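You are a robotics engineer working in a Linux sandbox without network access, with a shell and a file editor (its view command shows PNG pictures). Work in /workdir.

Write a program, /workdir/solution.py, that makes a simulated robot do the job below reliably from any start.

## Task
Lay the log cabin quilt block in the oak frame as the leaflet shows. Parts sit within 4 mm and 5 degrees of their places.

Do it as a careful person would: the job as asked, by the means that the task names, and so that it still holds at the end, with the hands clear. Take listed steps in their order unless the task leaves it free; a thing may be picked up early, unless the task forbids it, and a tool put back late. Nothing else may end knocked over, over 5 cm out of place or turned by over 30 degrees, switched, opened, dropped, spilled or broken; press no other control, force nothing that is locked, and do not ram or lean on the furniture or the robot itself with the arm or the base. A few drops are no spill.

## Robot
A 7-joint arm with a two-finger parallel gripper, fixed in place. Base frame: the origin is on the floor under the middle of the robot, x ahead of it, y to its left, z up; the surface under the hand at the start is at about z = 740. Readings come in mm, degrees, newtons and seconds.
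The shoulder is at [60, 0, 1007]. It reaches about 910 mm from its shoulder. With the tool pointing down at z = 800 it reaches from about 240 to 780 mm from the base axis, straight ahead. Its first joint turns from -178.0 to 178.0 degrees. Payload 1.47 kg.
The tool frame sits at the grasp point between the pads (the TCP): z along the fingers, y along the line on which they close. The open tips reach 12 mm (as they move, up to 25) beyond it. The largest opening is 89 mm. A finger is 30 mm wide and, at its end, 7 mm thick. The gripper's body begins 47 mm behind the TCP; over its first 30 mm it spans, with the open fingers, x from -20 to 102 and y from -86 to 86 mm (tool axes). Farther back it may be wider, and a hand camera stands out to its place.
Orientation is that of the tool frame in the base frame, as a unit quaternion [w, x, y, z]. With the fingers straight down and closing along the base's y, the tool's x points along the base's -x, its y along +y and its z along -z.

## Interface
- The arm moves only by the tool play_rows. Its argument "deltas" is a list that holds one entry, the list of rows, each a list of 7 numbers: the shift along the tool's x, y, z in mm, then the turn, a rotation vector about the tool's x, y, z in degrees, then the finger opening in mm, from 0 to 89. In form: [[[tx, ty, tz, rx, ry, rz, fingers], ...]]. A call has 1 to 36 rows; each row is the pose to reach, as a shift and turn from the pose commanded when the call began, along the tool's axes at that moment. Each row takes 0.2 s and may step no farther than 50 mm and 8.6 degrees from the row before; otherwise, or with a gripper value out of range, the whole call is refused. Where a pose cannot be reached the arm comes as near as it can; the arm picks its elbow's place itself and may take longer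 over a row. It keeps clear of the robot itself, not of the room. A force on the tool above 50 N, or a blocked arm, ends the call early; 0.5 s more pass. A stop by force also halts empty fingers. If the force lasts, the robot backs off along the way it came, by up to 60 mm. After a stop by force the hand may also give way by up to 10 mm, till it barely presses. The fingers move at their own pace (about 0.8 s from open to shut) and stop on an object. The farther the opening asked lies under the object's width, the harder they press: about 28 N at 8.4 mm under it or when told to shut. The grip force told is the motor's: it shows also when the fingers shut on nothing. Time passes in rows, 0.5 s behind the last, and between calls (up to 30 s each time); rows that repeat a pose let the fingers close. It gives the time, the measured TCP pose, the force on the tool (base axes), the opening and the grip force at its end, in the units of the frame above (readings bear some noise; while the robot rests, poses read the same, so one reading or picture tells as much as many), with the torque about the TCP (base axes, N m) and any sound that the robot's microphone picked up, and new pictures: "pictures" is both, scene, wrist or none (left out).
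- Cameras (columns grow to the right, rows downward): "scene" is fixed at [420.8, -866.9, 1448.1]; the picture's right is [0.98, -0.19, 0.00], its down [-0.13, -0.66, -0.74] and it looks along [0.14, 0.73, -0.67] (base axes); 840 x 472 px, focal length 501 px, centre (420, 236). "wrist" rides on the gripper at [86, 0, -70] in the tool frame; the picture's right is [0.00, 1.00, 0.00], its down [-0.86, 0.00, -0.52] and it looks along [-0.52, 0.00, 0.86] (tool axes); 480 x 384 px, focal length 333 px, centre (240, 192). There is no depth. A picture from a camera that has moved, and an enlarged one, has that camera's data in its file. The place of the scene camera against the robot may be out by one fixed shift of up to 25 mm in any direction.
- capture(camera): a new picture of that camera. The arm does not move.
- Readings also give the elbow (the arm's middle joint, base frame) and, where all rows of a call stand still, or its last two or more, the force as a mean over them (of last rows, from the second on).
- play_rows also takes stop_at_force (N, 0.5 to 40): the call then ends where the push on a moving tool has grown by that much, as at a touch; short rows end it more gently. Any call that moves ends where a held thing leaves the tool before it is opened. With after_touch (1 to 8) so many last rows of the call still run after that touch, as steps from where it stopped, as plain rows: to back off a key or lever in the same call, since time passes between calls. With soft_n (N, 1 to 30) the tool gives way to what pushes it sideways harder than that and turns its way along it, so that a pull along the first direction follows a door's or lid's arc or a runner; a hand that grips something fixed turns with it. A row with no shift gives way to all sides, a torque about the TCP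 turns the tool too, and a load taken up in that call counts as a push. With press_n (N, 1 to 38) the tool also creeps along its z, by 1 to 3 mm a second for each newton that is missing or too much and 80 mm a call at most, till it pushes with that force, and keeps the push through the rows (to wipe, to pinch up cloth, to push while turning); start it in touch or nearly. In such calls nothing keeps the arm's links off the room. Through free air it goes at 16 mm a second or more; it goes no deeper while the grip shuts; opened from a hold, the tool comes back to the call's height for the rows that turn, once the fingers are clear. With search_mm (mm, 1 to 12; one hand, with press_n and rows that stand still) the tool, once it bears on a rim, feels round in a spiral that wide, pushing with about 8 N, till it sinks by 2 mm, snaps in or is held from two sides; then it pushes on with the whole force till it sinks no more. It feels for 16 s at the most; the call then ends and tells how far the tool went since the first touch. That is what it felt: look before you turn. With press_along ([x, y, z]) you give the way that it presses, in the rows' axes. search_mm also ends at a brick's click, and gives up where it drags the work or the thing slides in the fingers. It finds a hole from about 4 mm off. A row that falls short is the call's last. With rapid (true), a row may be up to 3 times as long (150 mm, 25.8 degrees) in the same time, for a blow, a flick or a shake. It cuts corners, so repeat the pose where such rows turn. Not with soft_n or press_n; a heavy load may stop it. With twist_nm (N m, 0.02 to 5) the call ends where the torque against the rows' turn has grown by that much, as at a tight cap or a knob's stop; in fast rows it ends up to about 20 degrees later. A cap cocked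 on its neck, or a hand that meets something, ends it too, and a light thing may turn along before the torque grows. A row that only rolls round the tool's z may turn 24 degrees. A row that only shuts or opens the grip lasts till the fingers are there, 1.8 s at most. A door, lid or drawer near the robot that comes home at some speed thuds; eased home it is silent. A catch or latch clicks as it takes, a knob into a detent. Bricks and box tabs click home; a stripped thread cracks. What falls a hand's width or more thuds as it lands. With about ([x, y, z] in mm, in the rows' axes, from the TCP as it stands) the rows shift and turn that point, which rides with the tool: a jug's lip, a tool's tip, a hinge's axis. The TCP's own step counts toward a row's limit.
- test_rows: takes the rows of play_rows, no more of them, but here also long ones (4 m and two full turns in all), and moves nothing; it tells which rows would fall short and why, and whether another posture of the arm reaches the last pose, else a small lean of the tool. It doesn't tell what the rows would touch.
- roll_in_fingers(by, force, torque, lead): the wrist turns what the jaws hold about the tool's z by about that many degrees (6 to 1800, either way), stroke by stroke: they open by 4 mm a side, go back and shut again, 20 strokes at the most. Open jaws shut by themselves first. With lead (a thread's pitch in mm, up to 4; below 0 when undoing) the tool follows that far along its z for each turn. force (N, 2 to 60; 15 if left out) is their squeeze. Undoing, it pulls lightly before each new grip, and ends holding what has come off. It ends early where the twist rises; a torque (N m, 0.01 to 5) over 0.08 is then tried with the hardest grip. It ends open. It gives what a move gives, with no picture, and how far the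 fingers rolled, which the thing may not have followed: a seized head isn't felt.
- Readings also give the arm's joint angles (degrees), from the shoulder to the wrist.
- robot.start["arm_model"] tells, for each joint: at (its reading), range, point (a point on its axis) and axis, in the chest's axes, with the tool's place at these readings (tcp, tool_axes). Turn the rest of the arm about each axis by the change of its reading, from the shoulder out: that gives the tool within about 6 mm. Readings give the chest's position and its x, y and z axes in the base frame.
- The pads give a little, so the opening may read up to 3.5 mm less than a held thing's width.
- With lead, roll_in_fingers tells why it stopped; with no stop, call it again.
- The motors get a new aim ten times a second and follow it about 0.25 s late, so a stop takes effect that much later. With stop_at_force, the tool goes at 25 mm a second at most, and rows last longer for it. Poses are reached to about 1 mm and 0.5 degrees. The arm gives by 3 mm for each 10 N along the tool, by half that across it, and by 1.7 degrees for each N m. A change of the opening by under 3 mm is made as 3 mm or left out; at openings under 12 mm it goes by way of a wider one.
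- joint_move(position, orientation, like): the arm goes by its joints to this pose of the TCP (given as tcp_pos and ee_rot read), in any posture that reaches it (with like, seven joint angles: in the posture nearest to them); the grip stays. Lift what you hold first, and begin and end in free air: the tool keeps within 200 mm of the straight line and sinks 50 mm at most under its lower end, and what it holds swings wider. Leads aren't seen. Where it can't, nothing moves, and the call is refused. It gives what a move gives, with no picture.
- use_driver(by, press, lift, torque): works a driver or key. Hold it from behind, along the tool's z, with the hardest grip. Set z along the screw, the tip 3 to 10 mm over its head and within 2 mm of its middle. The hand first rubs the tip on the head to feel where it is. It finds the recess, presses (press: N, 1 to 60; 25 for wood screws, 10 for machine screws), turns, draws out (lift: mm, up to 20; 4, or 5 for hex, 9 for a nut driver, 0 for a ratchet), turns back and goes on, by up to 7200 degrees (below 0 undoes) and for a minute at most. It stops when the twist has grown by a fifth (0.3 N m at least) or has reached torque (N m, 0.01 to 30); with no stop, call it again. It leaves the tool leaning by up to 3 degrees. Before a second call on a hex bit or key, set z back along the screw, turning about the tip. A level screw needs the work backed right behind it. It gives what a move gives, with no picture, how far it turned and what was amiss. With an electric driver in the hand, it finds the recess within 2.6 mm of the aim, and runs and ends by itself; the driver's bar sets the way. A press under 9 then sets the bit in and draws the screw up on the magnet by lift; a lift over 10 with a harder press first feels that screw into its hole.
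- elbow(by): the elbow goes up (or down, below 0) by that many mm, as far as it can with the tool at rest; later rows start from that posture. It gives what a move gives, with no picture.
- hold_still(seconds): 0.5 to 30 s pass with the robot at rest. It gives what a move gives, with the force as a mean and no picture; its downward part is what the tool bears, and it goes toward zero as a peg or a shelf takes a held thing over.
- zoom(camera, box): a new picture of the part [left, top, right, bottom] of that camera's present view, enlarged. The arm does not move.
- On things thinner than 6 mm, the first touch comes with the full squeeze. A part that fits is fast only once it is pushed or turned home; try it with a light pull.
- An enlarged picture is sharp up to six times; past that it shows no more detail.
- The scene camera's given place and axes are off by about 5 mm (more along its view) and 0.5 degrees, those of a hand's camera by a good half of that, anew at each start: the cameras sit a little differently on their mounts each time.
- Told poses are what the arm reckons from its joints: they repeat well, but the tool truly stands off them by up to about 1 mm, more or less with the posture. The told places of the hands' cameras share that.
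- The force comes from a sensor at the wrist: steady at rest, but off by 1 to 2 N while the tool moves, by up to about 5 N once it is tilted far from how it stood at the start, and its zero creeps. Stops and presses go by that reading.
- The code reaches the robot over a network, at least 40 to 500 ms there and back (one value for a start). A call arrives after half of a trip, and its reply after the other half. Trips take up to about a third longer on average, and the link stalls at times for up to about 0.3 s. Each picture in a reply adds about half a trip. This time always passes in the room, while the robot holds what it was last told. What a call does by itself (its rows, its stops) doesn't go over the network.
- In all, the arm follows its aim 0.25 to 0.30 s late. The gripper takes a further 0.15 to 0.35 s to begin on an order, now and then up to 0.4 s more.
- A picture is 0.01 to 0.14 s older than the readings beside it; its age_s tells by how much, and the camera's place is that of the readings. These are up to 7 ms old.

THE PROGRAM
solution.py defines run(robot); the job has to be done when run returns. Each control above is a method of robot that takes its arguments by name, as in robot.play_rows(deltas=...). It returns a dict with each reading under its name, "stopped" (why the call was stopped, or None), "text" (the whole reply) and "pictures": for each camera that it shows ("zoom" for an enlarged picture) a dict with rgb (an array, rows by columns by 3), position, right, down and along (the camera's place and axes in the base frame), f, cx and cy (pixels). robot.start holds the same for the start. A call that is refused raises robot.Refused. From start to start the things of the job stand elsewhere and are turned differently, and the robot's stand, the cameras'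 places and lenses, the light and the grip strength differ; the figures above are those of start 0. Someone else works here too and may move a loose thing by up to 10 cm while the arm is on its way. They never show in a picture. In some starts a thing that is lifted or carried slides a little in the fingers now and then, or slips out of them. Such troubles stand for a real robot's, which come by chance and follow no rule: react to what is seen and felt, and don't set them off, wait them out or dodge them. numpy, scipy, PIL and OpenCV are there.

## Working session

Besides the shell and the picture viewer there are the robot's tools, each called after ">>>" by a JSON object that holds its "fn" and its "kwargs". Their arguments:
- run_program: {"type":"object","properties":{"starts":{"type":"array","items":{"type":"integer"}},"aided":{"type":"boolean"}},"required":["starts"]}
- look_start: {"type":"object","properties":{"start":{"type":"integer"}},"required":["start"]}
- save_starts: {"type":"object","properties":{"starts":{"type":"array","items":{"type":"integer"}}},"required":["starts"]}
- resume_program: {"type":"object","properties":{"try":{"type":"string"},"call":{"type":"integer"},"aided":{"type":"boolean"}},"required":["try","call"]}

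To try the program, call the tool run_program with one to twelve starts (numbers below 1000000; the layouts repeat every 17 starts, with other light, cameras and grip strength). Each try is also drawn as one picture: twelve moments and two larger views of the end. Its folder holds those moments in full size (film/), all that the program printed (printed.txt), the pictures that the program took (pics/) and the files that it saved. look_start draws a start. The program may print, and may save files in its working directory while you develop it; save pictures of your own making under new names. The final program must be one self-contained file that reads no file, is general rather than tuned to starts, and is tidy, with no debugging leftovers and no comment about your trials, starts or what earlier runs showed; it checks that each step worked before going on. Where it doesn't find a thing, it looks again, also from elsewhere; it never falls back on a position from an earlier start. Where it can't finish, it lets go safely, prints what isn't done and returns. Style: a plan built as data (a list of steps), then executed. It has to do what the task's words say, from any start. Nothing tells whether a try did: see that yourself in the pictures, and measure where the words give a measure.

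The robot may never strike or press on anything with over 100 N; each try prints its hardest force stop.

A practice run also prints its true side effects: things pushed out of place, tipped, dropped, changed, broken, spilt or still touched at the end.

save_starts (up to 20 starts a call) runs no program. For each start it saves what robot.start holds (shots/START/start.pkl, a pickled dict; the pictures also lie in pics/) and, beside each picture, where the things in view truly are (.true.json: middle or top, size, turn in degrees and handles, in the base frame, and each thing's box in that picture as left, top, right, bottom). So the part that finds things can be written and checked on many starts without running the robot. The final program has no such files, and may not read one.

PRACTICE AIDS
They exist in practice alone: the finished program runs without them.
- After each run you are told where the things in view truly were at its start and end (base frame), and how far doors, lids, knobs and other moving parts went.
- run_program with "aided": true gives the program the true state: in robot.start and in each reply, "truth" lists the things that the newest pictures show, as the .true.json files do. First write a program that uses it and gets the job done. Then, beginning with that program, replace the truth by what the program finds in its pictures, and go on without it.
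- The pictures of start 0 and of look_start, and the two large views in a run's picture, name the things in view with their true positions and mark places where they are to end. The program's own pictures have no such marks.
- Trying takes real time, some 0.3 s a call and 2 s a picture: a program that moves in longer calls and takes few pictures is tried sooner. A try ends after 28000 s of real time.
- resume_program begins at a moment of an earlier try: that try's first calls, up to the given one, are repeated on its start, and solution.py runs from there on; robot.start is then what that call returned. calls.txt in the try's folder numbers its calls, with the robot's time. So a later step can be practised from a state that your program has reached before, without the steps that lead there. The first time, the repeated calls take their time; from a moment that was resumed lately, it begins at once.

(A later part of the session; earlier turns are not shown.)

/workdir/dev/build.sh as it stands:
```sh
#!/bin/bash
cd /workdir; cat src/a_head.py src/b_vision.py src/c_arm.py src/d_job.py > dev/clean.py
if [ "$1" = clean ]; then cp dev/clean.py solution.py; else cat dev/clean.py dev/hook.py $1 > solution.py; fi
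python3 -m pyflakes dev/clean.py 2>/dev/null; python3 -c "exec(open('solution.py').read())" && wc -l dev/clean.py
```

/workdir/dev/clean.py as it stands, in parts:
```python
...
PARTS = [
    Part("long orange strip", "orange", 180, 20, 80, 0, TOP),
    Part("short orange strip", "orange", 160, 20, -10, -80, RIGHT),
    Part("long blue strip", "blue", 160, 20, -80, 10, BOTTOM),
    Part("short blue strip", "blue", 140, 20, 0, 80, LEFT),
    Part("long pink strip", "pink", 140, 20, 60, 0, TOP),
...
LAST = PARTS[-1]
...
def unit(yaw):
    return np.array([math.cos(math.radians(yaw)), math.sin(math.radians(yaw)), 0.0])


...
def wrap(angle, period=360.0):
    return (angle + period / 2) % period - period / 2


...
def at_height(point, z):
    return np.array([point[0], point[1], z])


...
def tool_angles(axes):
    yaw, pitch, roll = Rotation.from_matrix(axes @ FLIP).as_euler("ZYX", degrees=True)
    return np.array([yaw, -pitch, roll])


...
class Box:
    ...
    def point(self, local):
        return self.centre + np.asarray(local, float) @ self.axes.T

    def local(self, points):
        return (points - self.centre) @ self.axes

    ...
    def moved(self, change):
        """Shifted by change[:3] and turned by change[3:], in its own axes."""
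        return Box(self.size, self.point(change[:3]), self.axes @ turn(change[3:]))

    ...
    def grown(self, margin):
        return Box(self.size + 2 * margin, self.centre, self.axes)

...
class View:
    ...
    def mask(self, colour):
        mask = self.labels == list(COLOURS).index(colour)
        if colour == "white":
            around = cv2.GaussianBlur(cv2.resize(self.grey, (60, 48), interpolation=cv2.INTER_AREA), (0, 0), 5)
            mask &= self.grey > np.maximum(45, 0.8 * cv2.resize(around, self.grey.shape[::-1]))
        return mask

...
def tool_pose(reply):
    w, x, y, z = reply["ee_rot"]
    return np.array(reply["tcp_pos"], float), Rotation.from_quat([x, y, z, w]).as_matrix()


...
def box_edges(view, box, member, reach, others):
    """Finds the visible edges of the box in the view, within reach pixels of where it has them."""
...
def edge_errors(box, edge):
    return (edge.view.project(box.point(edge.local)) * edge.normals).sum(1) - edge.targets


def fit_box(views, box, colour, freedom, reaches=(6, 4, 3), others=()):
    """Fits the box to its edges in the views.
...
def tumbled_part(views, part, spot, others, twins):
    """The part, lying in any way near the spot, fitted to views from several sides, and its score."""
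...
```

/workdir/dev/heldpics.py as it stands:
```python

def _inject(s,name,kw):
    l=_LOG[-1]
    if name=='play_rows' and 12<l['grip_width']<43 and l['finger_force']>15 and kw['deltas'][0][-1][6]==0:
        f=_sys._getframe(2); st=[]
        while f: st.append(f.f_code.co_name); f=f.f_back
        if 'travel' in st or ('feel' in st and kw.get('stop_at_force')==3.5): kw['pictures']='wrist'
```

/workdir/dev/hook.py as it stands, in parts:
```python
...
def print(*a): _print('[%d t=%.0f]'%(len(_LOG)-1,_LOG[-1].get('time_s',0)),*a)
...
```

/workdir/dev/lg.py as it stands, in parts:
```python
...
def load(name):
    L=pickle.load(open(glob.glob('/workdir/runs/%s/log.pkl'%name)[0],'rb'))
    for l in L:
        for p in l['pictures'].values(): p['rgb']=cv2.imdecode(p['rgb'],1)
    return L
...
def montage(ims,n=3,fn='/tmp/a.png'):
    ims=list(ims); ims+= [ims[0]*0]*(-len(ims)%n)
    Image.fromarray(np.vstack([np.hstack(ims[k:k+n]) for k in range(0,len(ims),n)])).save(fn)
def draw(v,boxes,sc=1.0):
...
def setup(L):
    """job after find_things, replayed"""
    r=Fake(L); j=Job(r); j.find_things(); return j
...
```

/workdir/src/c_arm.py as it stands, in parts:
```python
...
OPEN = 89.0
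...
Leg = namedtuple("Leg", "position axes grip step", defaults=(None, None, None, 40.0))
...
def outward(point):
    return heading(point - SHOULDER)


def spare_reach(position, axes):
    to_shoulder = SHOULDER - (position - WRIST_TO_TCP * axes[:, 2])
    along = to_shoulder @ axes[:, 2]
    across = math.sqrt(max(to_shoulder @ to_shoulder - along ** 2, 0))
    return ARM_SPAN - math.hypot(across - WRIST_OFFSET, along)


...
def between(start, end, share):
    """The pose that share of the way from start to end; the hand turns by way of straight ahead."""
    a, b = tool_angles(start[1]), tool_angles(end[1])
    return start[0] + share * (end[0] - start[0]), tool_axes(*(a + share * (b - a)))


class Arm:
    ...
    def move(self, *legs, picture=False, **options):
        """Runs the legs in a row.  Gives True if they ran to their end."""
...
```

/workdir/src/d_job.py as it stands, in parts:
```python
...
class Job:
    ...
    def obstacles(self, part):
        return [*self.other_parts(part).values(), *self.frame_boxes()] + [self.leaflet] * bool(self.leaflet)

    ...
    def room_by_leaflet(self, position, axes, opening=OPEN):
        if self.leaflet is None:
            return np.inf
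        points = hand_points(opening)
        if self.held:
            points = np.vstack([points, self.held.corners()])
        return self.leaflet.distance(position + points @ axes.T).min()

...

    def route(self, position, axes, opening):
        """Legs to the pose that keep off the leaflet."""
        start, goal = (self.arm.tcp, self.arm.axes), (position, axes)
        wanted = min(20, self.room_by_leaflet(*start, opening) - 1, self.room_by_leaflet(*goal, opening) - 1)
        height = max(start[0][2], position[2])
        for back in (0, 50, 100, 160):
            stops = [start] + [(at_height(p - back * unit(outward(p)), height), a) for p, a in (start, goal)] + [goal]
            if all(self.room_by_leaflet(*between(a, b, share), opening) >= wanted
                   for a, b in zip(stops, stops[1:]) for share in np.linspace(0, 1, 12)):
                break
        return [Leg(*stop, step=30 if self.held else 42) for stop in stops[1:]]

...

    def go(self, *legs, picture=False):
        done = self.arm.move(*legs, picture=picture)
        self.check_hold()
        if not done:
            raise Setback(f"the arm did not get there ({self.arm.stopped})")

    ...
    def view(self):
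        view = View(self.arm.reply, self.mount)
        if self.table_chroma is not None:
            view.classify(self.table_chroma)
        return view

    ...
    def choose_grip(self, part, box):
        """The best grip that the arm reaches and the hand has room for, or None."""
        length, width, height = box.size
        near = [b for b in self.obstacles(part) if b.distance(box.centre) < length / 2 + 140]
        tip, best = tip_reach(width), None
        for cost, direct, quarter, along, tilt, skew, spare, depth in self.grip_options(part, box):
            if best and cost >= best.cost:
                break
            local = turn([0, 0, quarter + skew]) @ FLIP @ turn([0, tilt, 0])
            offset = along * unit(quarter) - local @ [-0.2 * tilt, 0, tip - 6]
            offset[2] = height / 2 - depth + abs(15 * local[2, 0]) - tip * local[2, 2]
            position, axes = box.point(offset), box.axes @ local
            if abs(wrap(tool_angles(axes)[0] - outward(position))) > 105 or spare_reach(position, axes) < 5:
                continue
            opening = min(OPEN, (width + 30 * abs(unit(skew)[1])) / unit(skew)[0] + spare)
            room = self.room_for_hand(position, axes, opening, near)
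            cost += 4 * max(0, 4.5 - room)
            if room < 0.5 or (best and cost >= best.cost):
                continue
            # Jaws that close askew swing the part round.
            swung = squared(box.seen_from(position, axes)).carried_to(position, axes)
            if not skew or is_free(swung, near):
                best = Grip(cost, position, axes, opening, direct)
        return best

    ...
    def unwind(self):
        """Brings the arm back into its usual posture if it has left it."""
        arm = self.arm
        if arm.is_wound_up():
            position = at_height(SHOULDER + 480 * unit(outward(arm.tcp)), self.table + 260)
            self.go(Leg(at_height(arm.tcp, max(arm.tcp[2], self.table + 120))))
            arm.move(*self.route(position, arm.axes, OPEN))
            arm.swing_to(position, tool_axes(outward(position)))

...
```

```bash
cd /workdir && cat > /tmp/t1.py <<'EOF'
exec(open('/workdir/dev/lg.py').read().split("if __name__")[0])
L=load('012_start0')
for i in range(99,116):
    l=L[i]; p,R=tool_pose(l)
    print(i,l['stack'][-4:],p.round(),tool_angles(R).round(),l['joint angles'],round(spare_reach(p,R)),[x[50:150] for x in l['text'].split('\n') if 'out of reach' in x])
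print([(i,round(spare_reach(*tool_pose(l))),l['joint angles'][3]) for i,l in enumerate(L) if l['joint angles'][3]<50][:30])
EOF
python3 /tmp/t1.py
```

```text
99 ['lay', 'attempt', 'push_home', 'feel'] [630. -34. 787.] [-0. -0. -0.] [-3.5, 32.4, 0.2, 103.6, -0.4, 44.1, -3.1] 153 []
100 ['lay', 'attempt', 'push_home', 'go'] [629. -40. 811.] [-0.  0. -0.] [-4.1, 29.8, 0.1, 103.2, -0.3, 46.9, -3.8] 152 []
101 ['confirm', 'look', 'travel', 'go'] [655. -19. 874.] [ 0.  0. -0.] [-2.4, 28.9, 0.7, 93.3, -0.3, 57.7, -1.7] 118 []
102 ['confirm', 'look', 'travel', 'go'] [631. -44. 874.] [-90.  -0.  -0.] [8.3, 25.4, -14.9, 99.7, 7.9, 55.8, 80.5] 140 []
103 ['locate', 'look', 'travel', 'go'] [ 662. -387.  906.] [-32.  20.   0.] [-27.1, 38.3, -7.6, 80.1, 7.1, 42.1, -4.3] 79 []
104 ['attempt', 'pick', 'travel', 'go'] [ 661. -393.  906.] [-6.  2. -0.] [-33.2, 66.2, -1.5, 24.8, 2.5, 87.0, -27.7] 0 ['w 7 (row 7: the arm is stretched; short by 1.0 mm and 4.0 degrees)']
105 ['lay', 'back_off', 'go'] [ 661. -392.  906.] [-6.  2. -0.] [-33.1, 66.1, -1.6, 24.9, 2.5, 86.9, -27.6] 0 []
106 ['locate', 'look', 'travel', 'go'] [ 661. -388.  906.] [-33.  20.  -0.] [-27.9, 38.0, -6.6, 80.4, 5.6, 41.8, -3.0] 79 []
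107 ['study', 'look', 'travel', 'go'] [ 635. -371.  886.] [-33.  32.   0.] [-27.8, 29.4, -5.1, 104.6, 7.7, 14.2, -5.7] 157 []
108 ['study', 'look', 'travel', 'go'] [ 678. -357.  886.] [62. -0. -4.] [-36.0, 55.6, 13.5, 48.3, -11.8, 73.3, -87.8] 16 []
109 ['study', 'look', 'travel', 'go'] [ 675. -397.  892.] [-33.  12.   0.] [-31.8, 49.7, -1.9, 59.4, 1.8, 58.9, -0.7] 32 []
110 ['study', 'look', 'travel', 'go'] [ 640. -415.  887.] [-128.   -0.    4.] [-28.0, 55.7, -17.1, 48.7, 15.0, 73.3, 86.9] 16 []
111 ['attempt', 'pick', 'travel', 'go'] [ 652. -400.  886.] [-47.   0.   2.] [-33.8, 68.9, -3.9, 22.5, 5.1, 88.3, 12.1] 0 ['w 13 (row 13: the arm is stretched; short by 2.0 mm and 3.0 degrees)']
112 ['lay', 'back_off', 'go'] [ 651. -400.  886.] [-48.   0.   2.] [-33.8, 68.9, -3.9, 22.6, 5.2, 88.3, 12.2] 0 []
113 ['locate', 'look', 'travel', 'go'] [ 650. -399.  895.] [-48.   0.   2.] [-33.8, 67.9, -3.8, 22.9, 5.0, 88.9, 12.2] 0 ['w 1 (row 1: the arm is stretched; short by 11.0 mm and 0.0 degrees)']
114 ['lay', 'back_off', 'go'] [ 650. -399.  896.] [-48.   0.   2.] [-33.8, 67.9, -3.8, 22.9, 5.0, 88.9, 12.2] 0 []
115 ['locate', 'look', 'travel', 'go'] [ 662. -388.  906.] [-32.  20.  -0.] [-35.0, 38.0, 3.1, 80.3, -3.2, 41.8, 1.7] 80 []
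[(53, 6, 38.2), (54, 10, 43.3), (55, 10, 42.5), (56, 9, 42.6), (57, 8, 40.1), (104, 0, 24.8), (105, 0, 24.9), (108, 16, 48.3), (110, 16, 48.7), (111, 0, 22.5), (112, 0, 22.6), (113, 0, 22.9), (114, 0, 22.9), (117, 16, 48.1), (119, 17, 49.8), (120, 0, 23.4), (121, 0, 23.4), (122, 0, 22.0), (123, 0, 22.0), (126, 16, 48.0), (128, 17, 48.9), (129, 0, 24.1), (130, 0, 24.1), (131, 0, 20.2), (132, 0, 20.3), (135, 15, 47.4), (137, 17, 49.4), (138, 0, 26.4), (139, 0, 26.4), (142, 16, 48.1)]
```

```bash
cd /workdir && python3 - <<'EOF'
D='src/d_job.py'
s=open(D).read()
a=s.index('    def route(self'); b=s.index('    def go(self')
s=s[:a]+'''    def route(self, position, axes):
        """Legs to the pose; they draw back towards the robot where reach or the leaflet call for it."""
        start, goal = (self.arm.tcp, self.arm.axes), (position, axes)
        opening = self.arm.width if self.held else OPEN
        room = min(20, self.room_by_leaflet(*start, opening) - 1, self.room_by_leaflet(*goal, opening) - 1)
        reach = min(10, spare_reach(*start) - 1, spare_reach(*goal) - 1)
        for back in (0, 30, 60, 100, 160):
            stops = [start] + [(p - back * unit(outward(p)), a) for p, a in (start, goal) if back] + [goal]
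            poses = [between(a, b, share) for a, b in zip(stops, stops[1:]) for share in np.linspace(0, 1, 12)]
            if all(spare_reach(*pose) >= reach and self.room_by_leaflet(*pose, opening) >= room for pose in poses):
                break
        return [Leg(*stop, step=30 if self.held else 42) for stop in stops[1:]]

    def travel(self, position, axes, grip=None, picture=False):
        """Goes from one pose in free air to another."""
        self.go(*[leg._replace(grip=grip) for leg in self.route(position, axes)], picture=picture)
        return self.view() if picture else None

'''+s[b:]
s=s.replace("arm.move(*self.route(position, arm.axes, OPEN))","arm.move(*self.route(position, arm.axes))")
s=s.replace('''            position, axes = box.point(offset), box.axes @ local
            if abs(wrap(tool_angles(axes)[0] - outward(position))) > 105 or spare_reach(position, axes) < 5:
''','''            position, axes = box.point(offset), box.axes @ local
            if abs(wrap(tool_angles(axes)[0] - outward(position))) > 105 or spare_reach(position, axes) < 5:
''')
open(D,'w').write(s)
EOF
dev/build.sh dev/heldpics.py
```

```text
1332 dev/clean.py
```

>>> {"fn": "run_program", "kwargs": {"starts": [0,6], "aided": true}}

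```text
start 0: the program ran to its end; ended at 838 s after 378 calls; force stops 0; side effects: none; picture: runs/013_start0/film.png
truly, at the start (base frame, mm): red square middle [546.0, -507.0, 748.0], turned 26.0 degrees; short yellow strip middle [549.0, 207.0, 748.0], turned 6.0 degrees; long yellow strip middle [573.0, -444.0, 748.0], turned -12.0 degrees; short teal strip middle [545.0, 76.0, 748.0], turned 25.0 degrees; long teal strip middle [692.0, -273.0, 748.0], turned 24.0 degrees; short white strip middle [881.0, 185.0, 748.0], turned -8.0 degrees; long white strip middle [700.0, 137.0, 748.0], turned 0.0 degrees; short green strip middle [596.0, 322.0, 748.0], turned 22.0 degrees; long green strip middle [737.0, -345.0, 748.0], turned -3.0 degrees; short pink strip middle [503.0, -332.0, 748.0], turned -1.0 degrees; long pink strip middle [669.0, -394.0, 748.0], turned -2.0 degrees; short blue strip middle [556.0, 141.0, 748.0], turned -8.0 degrees; long blue strip middle [742.0, 249.0, 748.0], turned 0.0 degrees; short orange strip middle [548.0, -277.0, 748.0], turned -12.0 degrees; long orange strip middle [715.0, 61.0, 748.0], turned 15.0 degrees; oak frame middle [648.0, -100.0, 750.0], turned -90.0 degrees
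truly, at the end (base frame, mm): red square middle [618.0, -92.0, 760.0], turned 90.0 degrees; short yellow strip middle [620.0, -122.0, 760.0], turned 0.0 degrees; long yellow strip middle [650.0, -102.0, 760.0], turned -90.0 degrees; short teal strip middle [630.0, -60.0, 760.0], turned 0.0 degrees; long teal strip middle [588.0, -91.0, 760.0], turned -90.0 degrees; short white strip middle [620.0, -142.0, 760.0], turned 0.0 degrees; long white strip middle [670.0, -102.0, 760.0], turned -90.0 degrees; short green strip middle [629.0, -40.0, 760.0], turned 0.0 degrees; long green strip middle [569.0, -92.0, 760.0], turned -90.0 degrees; short pink strip middle [620.0, -162.0, 760.0], turned 0.0 degrees; long pink strip middle [690.0, -101.0, 760.0], turned -90.0 degrees; short blue strip middle [630.0, -20.0, 760.0], turned 0.0 degrees; long blue strip middle [549.0, -91.0, 760.0], turned -90.0 degrees; short orange strip middle [620.0, -181.0, 760.0], turned 0.0 degrees; long orange strip middle [710.0, -101.0, 760.0], turned -90.0 degrees; oak frame middle [647.0, -101.0, 750.0], turned -90.0 degrees
[15 t=43] long orange strip: the fingers met something on the way down; trying again
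[378 t=838] The block is laid.

start 6: the program ran to its end; ended at 885 s after 404 calls; force stops 0; side effects: none; picture: runs/013_start6/film.png
truly, at the start (base frame, mm): red square middle [478.0, -482.0, 748.0], turned 6.0 degrees; short yellow strip middle [557.0, 229.0, 748.0], turned 23.0 degrees; long yellow strip middle [422.0, -308.0, 748.0], turned -27.0 degrees; short teal strip middle [544.0, 84.0, 748.0], turned -1.0 degrees; long teal strip middle [751.0, -307.0, 748.0], turned -11.0 degrees; short white strip middle [754.0, 264.0, 748.0], turned -10.0 degrees; long white strip middle [700.0, 157.0, 748.0], turned -14.0 degrees; short green strip middle [570.0, 324.0, 748.0], turned -26.0 degrees; long green strip middle [807.0, -355.0, 748.0], turned -1.0 degrees; short pink strip middle [607.0, -357.0, 748.0], turned -1.0 degrees; long pink strip middle [703.0, -399.0, 748.0], turned -1.0 degrees; short blue strip middle [548.0, 143.0, 748.0], turned 2.0 degrees; long blue strip middle [689.0, 214.0, 748.0], turned 5.0 degrees; short orange strip middle [593.0, -301.0, 748.0], turned -3.0 degrees; long orange strip middle [699.0, 70.0, 748.0], turned 10.0 degrees; oak frame middle [648.0, -100.0, 750.0], turned -90.0 degrees
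truly, at the end (base frame, mm): red square middle [619.0, -89.0, 760.0], turned 90.0 degrees; short yellow strip middle [621.0, -121.0, 760.0], turned 0.0 degrees; long yellow strip middle [651.0, -101.0, 760.0], turned -90.0 degrees; short teal strip middle [631.0, -59.0, 760.0], turned 0.0 degrees; long teal strip middle [589.0, -90.0, 760.0], turned -90.0 degrees; short white strip middle [621.0, -140.0, 760.0], turned 0.0 degrees; long white strip middle [671.0, -100.0, 760.0], turned -90.0 degrees; short green strip middle [631.0, -39.0, 760.0], turned 0.0 degrees; long green strip middle [569.0, -90.0, 760.0], turned -90.0 degrees; short pink strip middle [621.0, -160.0, 760.0], turned 0.0 degrees; long pink strip middle [691.0, -100.0, 760.0], turned -90.0 degrees; short blue strip middle [630.0, -19.0, 760.0], turned 0.0 degrees; long blue strip middle [549.0, -90.0, 760.0], turned -90.0 degrees; short orange strip middle [620.0, -180.0, 760.0], turned 0.0 degrees; long orange strip middle [710.0, -100.0, 760.0], turned -90.0 degrees; oak frame middle [647.0, -99.0, 750.0], turned -90.0 degrees
[108 t=237] long pink strip: it slipped out of the fingers; trying again
[203 t=439] short green strip: it slipped out of the fingers; trying again
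[397 t=865] red square: it is not seen in its place; trying again
[403 t=883] Stopped: there is no way to get at the red square. Not done: lay the red square; check the block
```

View /workdir/runs/013_start0/film.png

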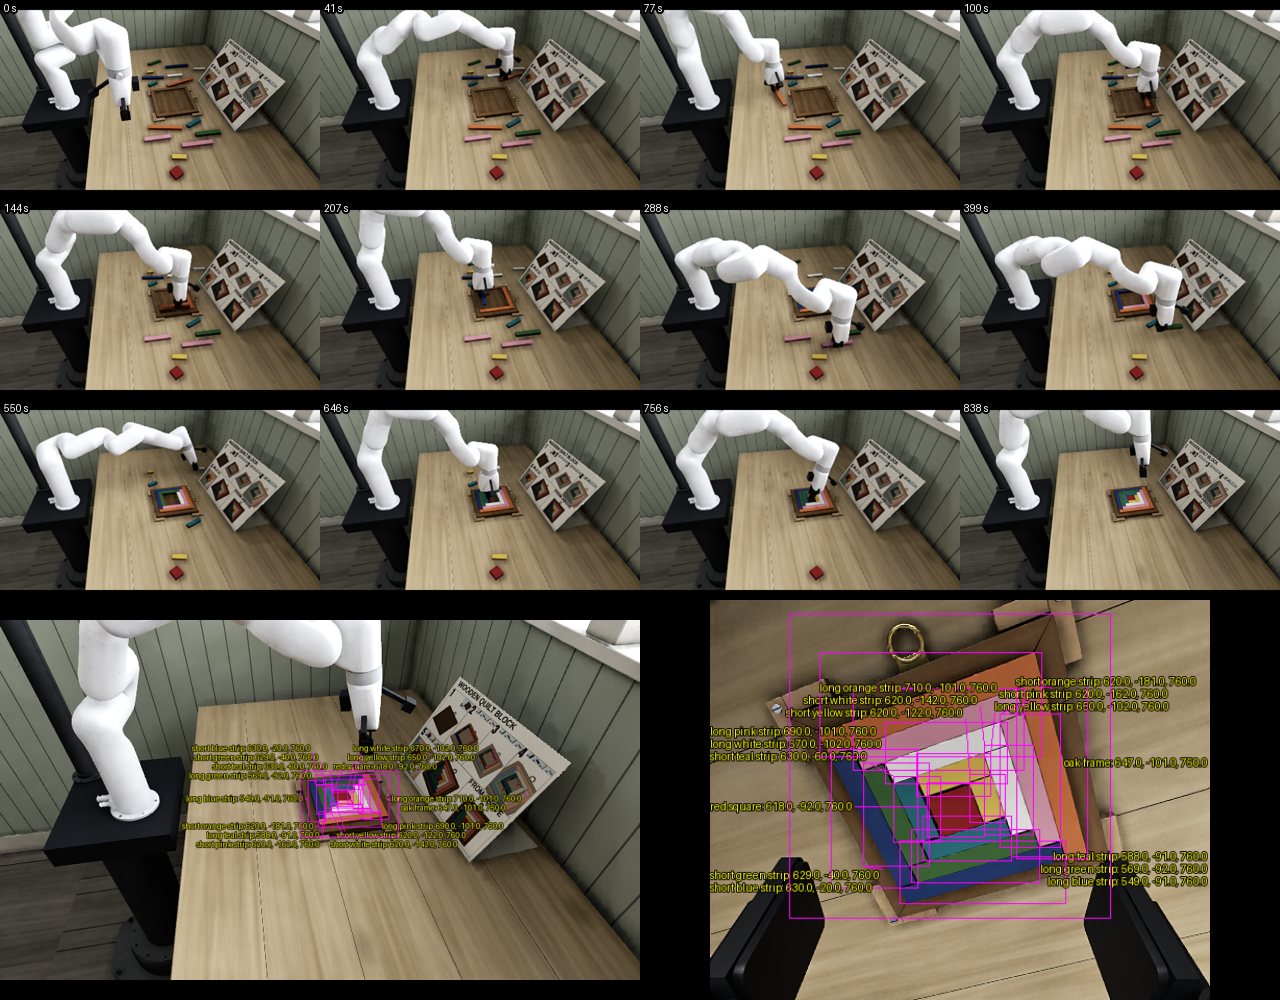

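```bash
cd /workdir; python3 dev/lg.py 013_start6 372 404 "red" | cut -c1-150; python3 dev/lg.py 013_start0 12 24 "long orange" | cut -c1-150; python3 dev/ih.py 013_start0 013_start6 012_start6 012_start0
```

```text
372 travel/go 14 P 620.8 -96.7 874.5 89.7 -0.2 -0.0 F -0.2 -0.4 0.6 w 88.7  478.0 -482.0 748.0 6.0 0
373 travel/go 22 P 471.2 -473.4 905.1 -49.3 20.1 0.0 F -0.1 -0.5 0.6 w 88.7  478.0 -482.0 748.0 6.0 0
374 travel/go 7 P 478.9 -482.1 834.3 -84.0 -0.2 -0.3 F -0.1 -0.6 0.7 w 69.7  478.0 -482.0 748.0 6.0 0
375 pick/go 4  477.8 -482.8 799.7 -84.4 0.2 0.2 F -0.2 -0.3 0.4 w 53.7 
376 pick/feel 7  479.2 -481.6 772.0 -84.4 0.1 0.2 F -0.2 -0.4 0.4 w 53.7 
377 pick/go 3 P 478.9 -482.1 772.3 -84.4 0.0 0.2 F -0.2 -0.4 0.7 w 39.4  479.0 -482.0 748.0 6.0 0
378 pick/go 4  479.8 -482.3 814.6 -84.4 -0.0 0.0 F 0.0 -0.5 0.2 w 39.4 
379 travel/go 15 P 622.3 -86.5 822.3 -1.6 -13.1 -13.3 F 0.2 -0.8 0.0 w 39.4  616.0 -92.0 799.0 91.0 19
380 insert/go 3  624.7 -86.1 815.0 -1.7 -12.8 -13.1 F -0.3 -0.4 0.7 w 39.4 
381 insert/feel 7  623.7 -87.2 802.4 -2.2 -12.8 -13.1 F -0.1 -0.4 0.5 w 39.4 
382 insert/feel 16  629.1 -87.1 802.7 -2.1 -12.8 -13.1 F -0.7 -0.4 0.6 w 39.4 TOUCH
383 insert/go 2  628.4 -86.5 802.8 -1.6 -12.8 -13.1 F 0.1 -0.2 0.4 w 39.4 
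384 insert/feel 16  628.2 -80.5 803.1 -1.8 -12.7 -13.3 F -0.2 -1.5 0.5 w 39.4 TOUCH
385 insert/feel 21 P 620.8 -88.4 793.6 -0.5 -0.1 -0.3 F 0.1 -0.3 0.5 w 39.4  620.0 -89.0 769.0 90.0 0
386 let_go/go 1  620.8 -88.2 793.7 -0.3 -0.1 -0.3 F 0.1 -0.2 0.8 w 47.6 
387 let_go/go 3  620.4 -88.8 815.2 -0.3 -0.1 -0.3 F 0.0 -0.1 0.8 w 47.6 
388 travel/go 1  621.0 -90.8 810.2 -0.5 0.1 0.1 F 0.1 -0.2 0.9 w 0.0 
389 press_home/go 1  621.0 -90.8 810.3 -0.5 0.2 0.1 F 0.1 -0.1 0.9 w 0.0 
390 press_home/feel 15  620.6 -90.5 792.3 -0.5 0.1 0.1 F 0.1 -0.3 1.3 w 0.0 TOUCH
391 press_home/go 3  619.9 -90.1 822.5 -0.5 0.2 0.1 F -0.2 -0.2 0.4 w 0.0 
392 travel/go 3 P 645.8 -90.8 874.8 -0.3 -0.3 -0.0 F 0.2 -0.3 1.1 w 88.7  619.0 -89.0 760.0 90.0 0
393 travel/go 14 P 620.6 -66.2 873.2 89.6 0.0 -0.2 F -0.2 -0.3 0.7 w 88.7  619.0 -89.0 760.0 90.0 0
394 travel/go 16 P 580.9 -83.9 885.8 -9.2 32.0 0.1 F 0.0 -0.3 0.8 w 88.7  619.0 -89.0 760.0 90.0 0
395 travel/go 16 P 614.0 -54.1 887.2 85.8 -0.5 -3.9 F 0.0 -0.2 0.9 w 88.7  619.0 -89.0 760.0 90.0 0
396 travel/go 15 P 655.1 -96.1 887.2 -9.2 0.0 -0.1 F -0.1 -0.2 0.7 w 88.7  619.0 -89.0 760.0 90.0 0
397 travel/go 15 P 602.5 -122.9 887.0 -104.5 -0.4 4.0 F 0.2 -0.1 0.7 w 88.7  619.0 -89.0 760.0 90.0 0
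398 back_off/go 1  602.6 -122.9 886.9 -104.3 -0.4 3.8 F 0.1 -0.1 0.7 w 88.7 
399 travel/go 15 P 611.3 -89.4 907.0 -9.5 20.2 0.4 F -0.3 -0.4 0.9 w 88.7  619.0 -89.0 760.0 90.0 0
400 travel/go 3 P 578.7 -82.8 885.3 -8.7 31.9 -0.4 F -0.4 -0.2 0.4 w 88.7  619.0 -89.0 760.0 90.0 0
401 travel/go 16 P 611.3 -53.0 887.6 85.7 -0.5 -3.9 F -0.2 -0.2 0.8 w 88.7  619.0 -89.0 760.0 90.0 0
402 travel/go 15 P 653.0 -94.3 886.7 -9.1 0.2 0.2 F -0.1 -0.2 1.0 w 88.7  619.0 -89.0 760.0 90.0 0
403 travel/go 15 P 600.4 -122.8 887.5 -104.0 -0.2 3.9 F -0.1 -0.3 0.9 w 88.7  619.0 -89.0 760.0 90.0 0
12 travel/go 6 P 706.0 61.9 907.5 5.3 20.1 0.3 F -1.7 0.1 0.6 w 88.8  715.0 61.0 748.0 15.0 0
13 travel/go 5 P 735.5 66.3 830.4 14.9 -0.4 -0.1 F 0.0 -0.1 0.0 w 70.0  715.0 61.0 748.0 15.0 0
14 pick/go 4  735.6 67.5 794.9 15.4 0.2 -0.4 F 0.1 -0.2 0.3 w 34.0 
15 pick/feel 7  735.4 66.9 780.5 15.1 -0.2 0.1 F -0.2 -0.4 1.0 w 34.0 TOUCH
16 back_off/go 4  735.2 67.3 814.5 15.1 -0.2 0.1 F 0.1 -0.2 -0.1 w 34.0 
17 travel/go 5 P 704.9 60.2 905.9 5.2 20.3 0.2 F -1.4 0.3 0.5 w 88.8  797.0 105.0 748.0 16.0 0
18 travel/go 3 P 735.7 94.9 886.0 7.9 31.7 -0.2 F -2.7 0.9 1.0 w 88.8  797.0 105.0 748.0 16.0 0
19 travel/go 16 P 757.0 132.5 886.9 103.2 -0.2 -4.1 F -0.5 -0.1 0.1 w 88.8  797.0 105.0 748.0 16.0 0
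20 travel/go 15 P 781.6 99.9 892.7 7.7 12.2 0.2 F -0.7 0.0 0.5 w 88.8  797.0 105.0 748.0 16.0 0
21 travel/go 15 P 766.7 62.7 886.3 -87.2 -0.1 3.8 F -0.4 -0.3 0.3 w 88.8  797.0 105.0 748.0 16.0 0
22 travel/go 16 P 747.1 91.6 831.2 16.1 0.1 0.1 F 0.0 -0.2 0.4 w 69.6  797.0 105.0 748.0 16.0 0
23 pick/go 4  746.8 91.5 795.2 16.1 0.1 0.1 F -0.1 -0.4 0.2 w 33.7 
013_start0
   red square [ 1.  0. 25.] 360:(0 0 0) 362:(0 0 6) 368:(0 -0 -0)
013_start6
   long pink strip [ 2. -1. 27.] 120:(-0 0 141)
   long pink strip [-10.  -0.  21.] 130:(0 0 0) 132:(-0 1 -1) 136:(0 2 1) 137:(0 1 1)
   short green strip [-1.  0. 22.] 215:(-0 2 -0) 219:(-0 1 -0)
   long white strip [-1. -2. 20.] 233:(-0 -0 0) 235:(-0 5 -0) 240:(-0 5 -0) 241:(-1 5 -0)
   short green strip [  7. -39.  55.] 323:(-8 -32 -10)
   red square [-0.  1. 24.] 377:(0 0 0) 379:(-1 0 6) 385:(-1 0 -0)
012_start6
012_start0
```

```bash
cd /workdir && python3 dev/lg.py 013_start6 106 129 "long pink" | cut -c1-130; python3 dev/lg.py 013_start6 202 213 "short green" | cut -c1-130; cat > /tmp/t1.py <<'EOF'
exec(open('/workdir/dev/lg.py').read().split("if __name__")[0])
L=load('013_start6'); j=setup(L); j.laid=PARTS[:14]; j.loose={}; part=LAST
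vs=[view(j,L[i]) for i in (392,393)]
place=j.place(part); ims=[]
for a in (0,-1.5,1.5):
    box,score=fit_box(vs,place.moved([a,0,0,0,0,0]),part.colour,(1.5,1.5,2,1,2,1.5),others=j.obstacles(part))
    print(score,place.local(box.centre).round(1),box.lean,box.yaw)
for v in vs:
    m=cv2.GaussianBlur(v.mask('red').astype('f4'),(0,0),1)
    for e in box_edges(v,box,m,3,[o.grown(-.5) for o in j.obstacles(part)]): print('  ',e.faces,edge_errors(box,e).round(1)[:7],e.strength.round(1)[:7])
    ims.append(draw(v,[(box,(0,255,0))],4)[550:1000,700:1220])
vs=[view(j,L[i]) for i in range(394,398)]
box,score=tumbled_part(vs,part,at_height(place.centre,j.table+16),j.obstacles(part),[]); print(score,place.local(box.centre).round(1),box.lean,box.yaw,box.size)
ims+=[draw(v,[(box,(0,255,0))],4)[550:1000,700:1220] for v in vs]
montage(ims)
EOF
python3 /tmp/t1.py
```

```text
106 pick/feel 7  618.6 -296.4 768.6 6.7 0.2 0.1 F -0.3 0.2 0.0 w 33.7 
107 pick/go 3 P 618.4 -296.6 768.7 6.7 -0.1 -0.3 F -0.3 0.3 0.3 w 19.7  617.0 -297.0 748.0 7.0 0
108 pick/go 4  618.4 -296.5 811.0 6.7 -0.0 -0.3 F -0.1 -0.2 0.0 w 0.0 stopped in row 4: the held thing left the tool; the commande
109 back_off/go 1  618.5 -296.6 813.8 6.7 -0.0 -0.3 F -0.2 0.1 -0.2 w 0.0 
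110 travel/go 7 P 608.7 -291.5 906.0 -28.2 20.0 0.2 F -0.2 -0.2 -0.1 w 88.7  614.0 -295.0 750.0 -9.0 90
111 travel/go 3 P 578.9 -279.1 886.0 -28.0 31.8 -0.1 F -0.2 0.0 -0.1 w 88.7  614.0 -295.0 750.0 -9.0 90
112 travel/go 16 P 619.5 -261.1 887.5 66.6 -0.4 -4.1 F -0.4 0.0 -0.3 w 88.7  614.0 -295.0 750.0 -9.0 90
113 travel/go 15 P 645.2 -313.6 887.0 -28.2 -0.0 0.0 F -0.4 0.1 -0.3 w 88.7  614.0 -295.0 750.0 -9.0 90
114 travel/go 15 P 585.7 -322.3 887.4 -123.0 -0.2 3.9 F -0.1 0.1 -0.1 w 88.7  614.0 -295.0 750.0 -9.0 90
115 travel/go 18 P 611.9 -295.3 839.0 -9.9 0.2 -0.2 F -0.3 0.0 -0.1 w 70.0  614.0 -295.0 750.0 -9.0 90
116 pick/go 4  612.4 -295.2 803.8 -10.0 -0.0 0.3 F -0.2 0.2 0.0 w 29.9 
117 pick/feel 7  611.5 -295.7 776.5 -9.5 -0.2 -0.1 F -0.4 0.0 -0.1 w 29.9 
118 pick/go 2  611.5 -295.7 776.8 -9.5 -0.1 -0.1 F -0.3 0.0 -0.1 w 16.0 
119 pick/go 4  611.1 -295.8 818.6 -9.5 -0.2 -0.1 F -0.4 -0.1 -0.4 w 16.0 
120 travel/go 11 P 456.0 -266.4 811.8 -66.6 -0.1 50.8 F -0.1 -0.1 -0.2 w 16.0  476.0 -260.0 795.0 -67.0 141
121 set_aside/feel 7  455.8 -265.5 778.1 -67.0 0.0 50.9 F -0.3 0.2 -0.4 w 16.0 
122 set_aside/feel 12  455.7 -265.6 775.9 -67.1 0.1 50.7 F -0.2 0.3 -0.5 w 16.0 TOUCH
123 set_aside/go 1  455.8 -265.4 777.9 -67.1 -0.4 51.1 F -0.5 0.1 -0.6 w 16.0 
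124 let_go/go 1  455.9 -265.3 777.9 -67.1 -0.4 51.1 F -0.5 0.1 -0.2 w 22.1 
125 let_go/go 7  444.8 -269.6 822.9 -67.1 -0.3 51.0 F -0.2 0.1 -0.4 w 22.1 
126 travel/go 11 P 467.2 -254.3 906.8 -32.0 20.2 0.3 F -0.4 -0.1 -0.1 w 88.7  497.0 -251.0 748.0 -67.0 0
127 travel/go 7 P 501.6 -260.8 830.4 -67.6 0.3 0.0 F -0.4 0.0 -0.1 w 70.0  497.0 -251.0 748.0 -67.0 0
128 pick/go 4  501.2 -260.8 794.9 -67.6 0.3 0.0 F -0.2 0.0 0.1 w 34.0 
202 pick/go 3 P 570.4 323.7 769.2 -27.0 0.0 0.4 F -0.1 0.0 0.0 w 20.1  570.0 324.0 748.0 -27.0 0
203 pick/go 4  570.0 323.2 811.2 -27.0 0.0 0.4 F -0.1 -0.4 0.0 w 0.0 stopped in row 4: the held thing left the tool; the commanded
204 back_off/go 1  569.8 323.4 814.7 -27.0 0.0 0.4 F -0.2 -0.2 0.1 w 0.0 
205 travel/go 10 P 562.1 318.1 905.9 32.4 20.0 -0.1 F 0.1 -0.3 0.1 w 88.7  570.0 323.0 748.0 -27.0 0
206 travel/go 3 P 535.8 301.6 885.5 32.3 32.1 0.1 F -0.1 -0.2 -0.1 w 88.7  570.0 323.0 748.0 -27.0 0
207 travel/go 16 P 541.4 346.2 887.2 127.1 -0.3 -4.1 F -0.2 0.0 0.2 w 88.7  570.0 323.0 748.0 -27.0 0
208 travel/go 15 P 599.9 341.0 887.6 32.4 -0.1 -0.1 F -0.2 -0.2 0.0 w 88.7  570.0 323.0 748.0 -27.0 0
209 travel/go 15 P 578.4 286.3 886.5 -62.6 -0.2 3.9 F 0.1 -0.2 -0.2 w 88.7  570.0 323.0 748.0 -27.0 0
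210 travel/go 7 P 569.8 323.2 831.5 -27.7 -0.1 0.1 F -0.2 -0.2 -0.2 w 69.7  570.0 323.0 748.0 -27.0 0
211 pick/go 4  569.2 321.9 794.6 -27.7 -0.1 0.1 F 0.0 -0.2 0.1 w 33.7 
212 pick/feel 7  570.4 322.8 769.4 -27.7 0.4 -0.0 F 0.0 -0.2 0.1 w 33.7 
0.7890970468521118 [0.6 1.2 1.6] 5.126924305620566 -0.1033503057043532
0.7979110334068538 [-0.9  1.2  0.5] 2.303165023723868 -0.16936229084852103
0.8503937885165214 [0.5 1.2 1.6] 5.141137803288962 -0.010366273445118285
   [(1, -1), (2, 1)] [ 0.2 -0.2  0.   0.   0.   0.  -0.5] [50.  52.5 54.8 54.9 55.6 48.2 47.9]
   [(1, 1), (2, 1)] [-0.2  0.   0.   0.  -0.2 -0.2  0.2] [41.6 43.1 40.9 44.8 40.3 42.  40.6]
   [(0, -1), (2, 1)] [-0.2  0.  -0.2 -0.5 -0.5 -0.5 -0.5] [38.9 41.7 43.3 39.5 39.5 38.9 38. ]
   [(0, 1), (2, 1)] [-0.5 -0.5 -0.5 -0.2 -0.5 -0.5 -0.5] [67.7 66.3 68.9 78.3 72.8 73.3 71.5]
   [(0, 1), (1, 1)] [3.  3.  1.8 2.  2.2 2.5] [0.  0.  0.  0.  0.5 1.9]
   [(1, -1), (2, 1)] [ 0.5  0.  -0.2 -0.5 -1.2 -1.5 -1.8] [77.2 77.3 77.4 79.3 59.7 57.4 55.3]
   [(1, 1), (2, 1)] [ 2.5  3.  -2.8 -2.5 -2.2 -1.8 -1.5] [ 1.7  0.  19.4 21.8 23.3 29.6 31.2]
   [(0, -1), (2, 1)] [ 3.  -2.  -1.8 -1.8 -1.8 -2.  -1.8] [ 0.  25.7 28.4 27.8 27.5 23.7 28.6]
   [(0, 1), (2, 1)] [ 0.  -0.2 -0.2  0.  -0.2 -0.5 -0.5] [45.8 64.2 55.9 82.  74.1 65.3 60.4]
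   [(0, -1), (1, 1)] [-1.  -1.2 -1.5] [ 1.5  6.  11.5]
0.6423198788559863 [-0.1  0.4  7.8] 20.42529724607807 0.06109183817268051 [40. 40. 16.]
```

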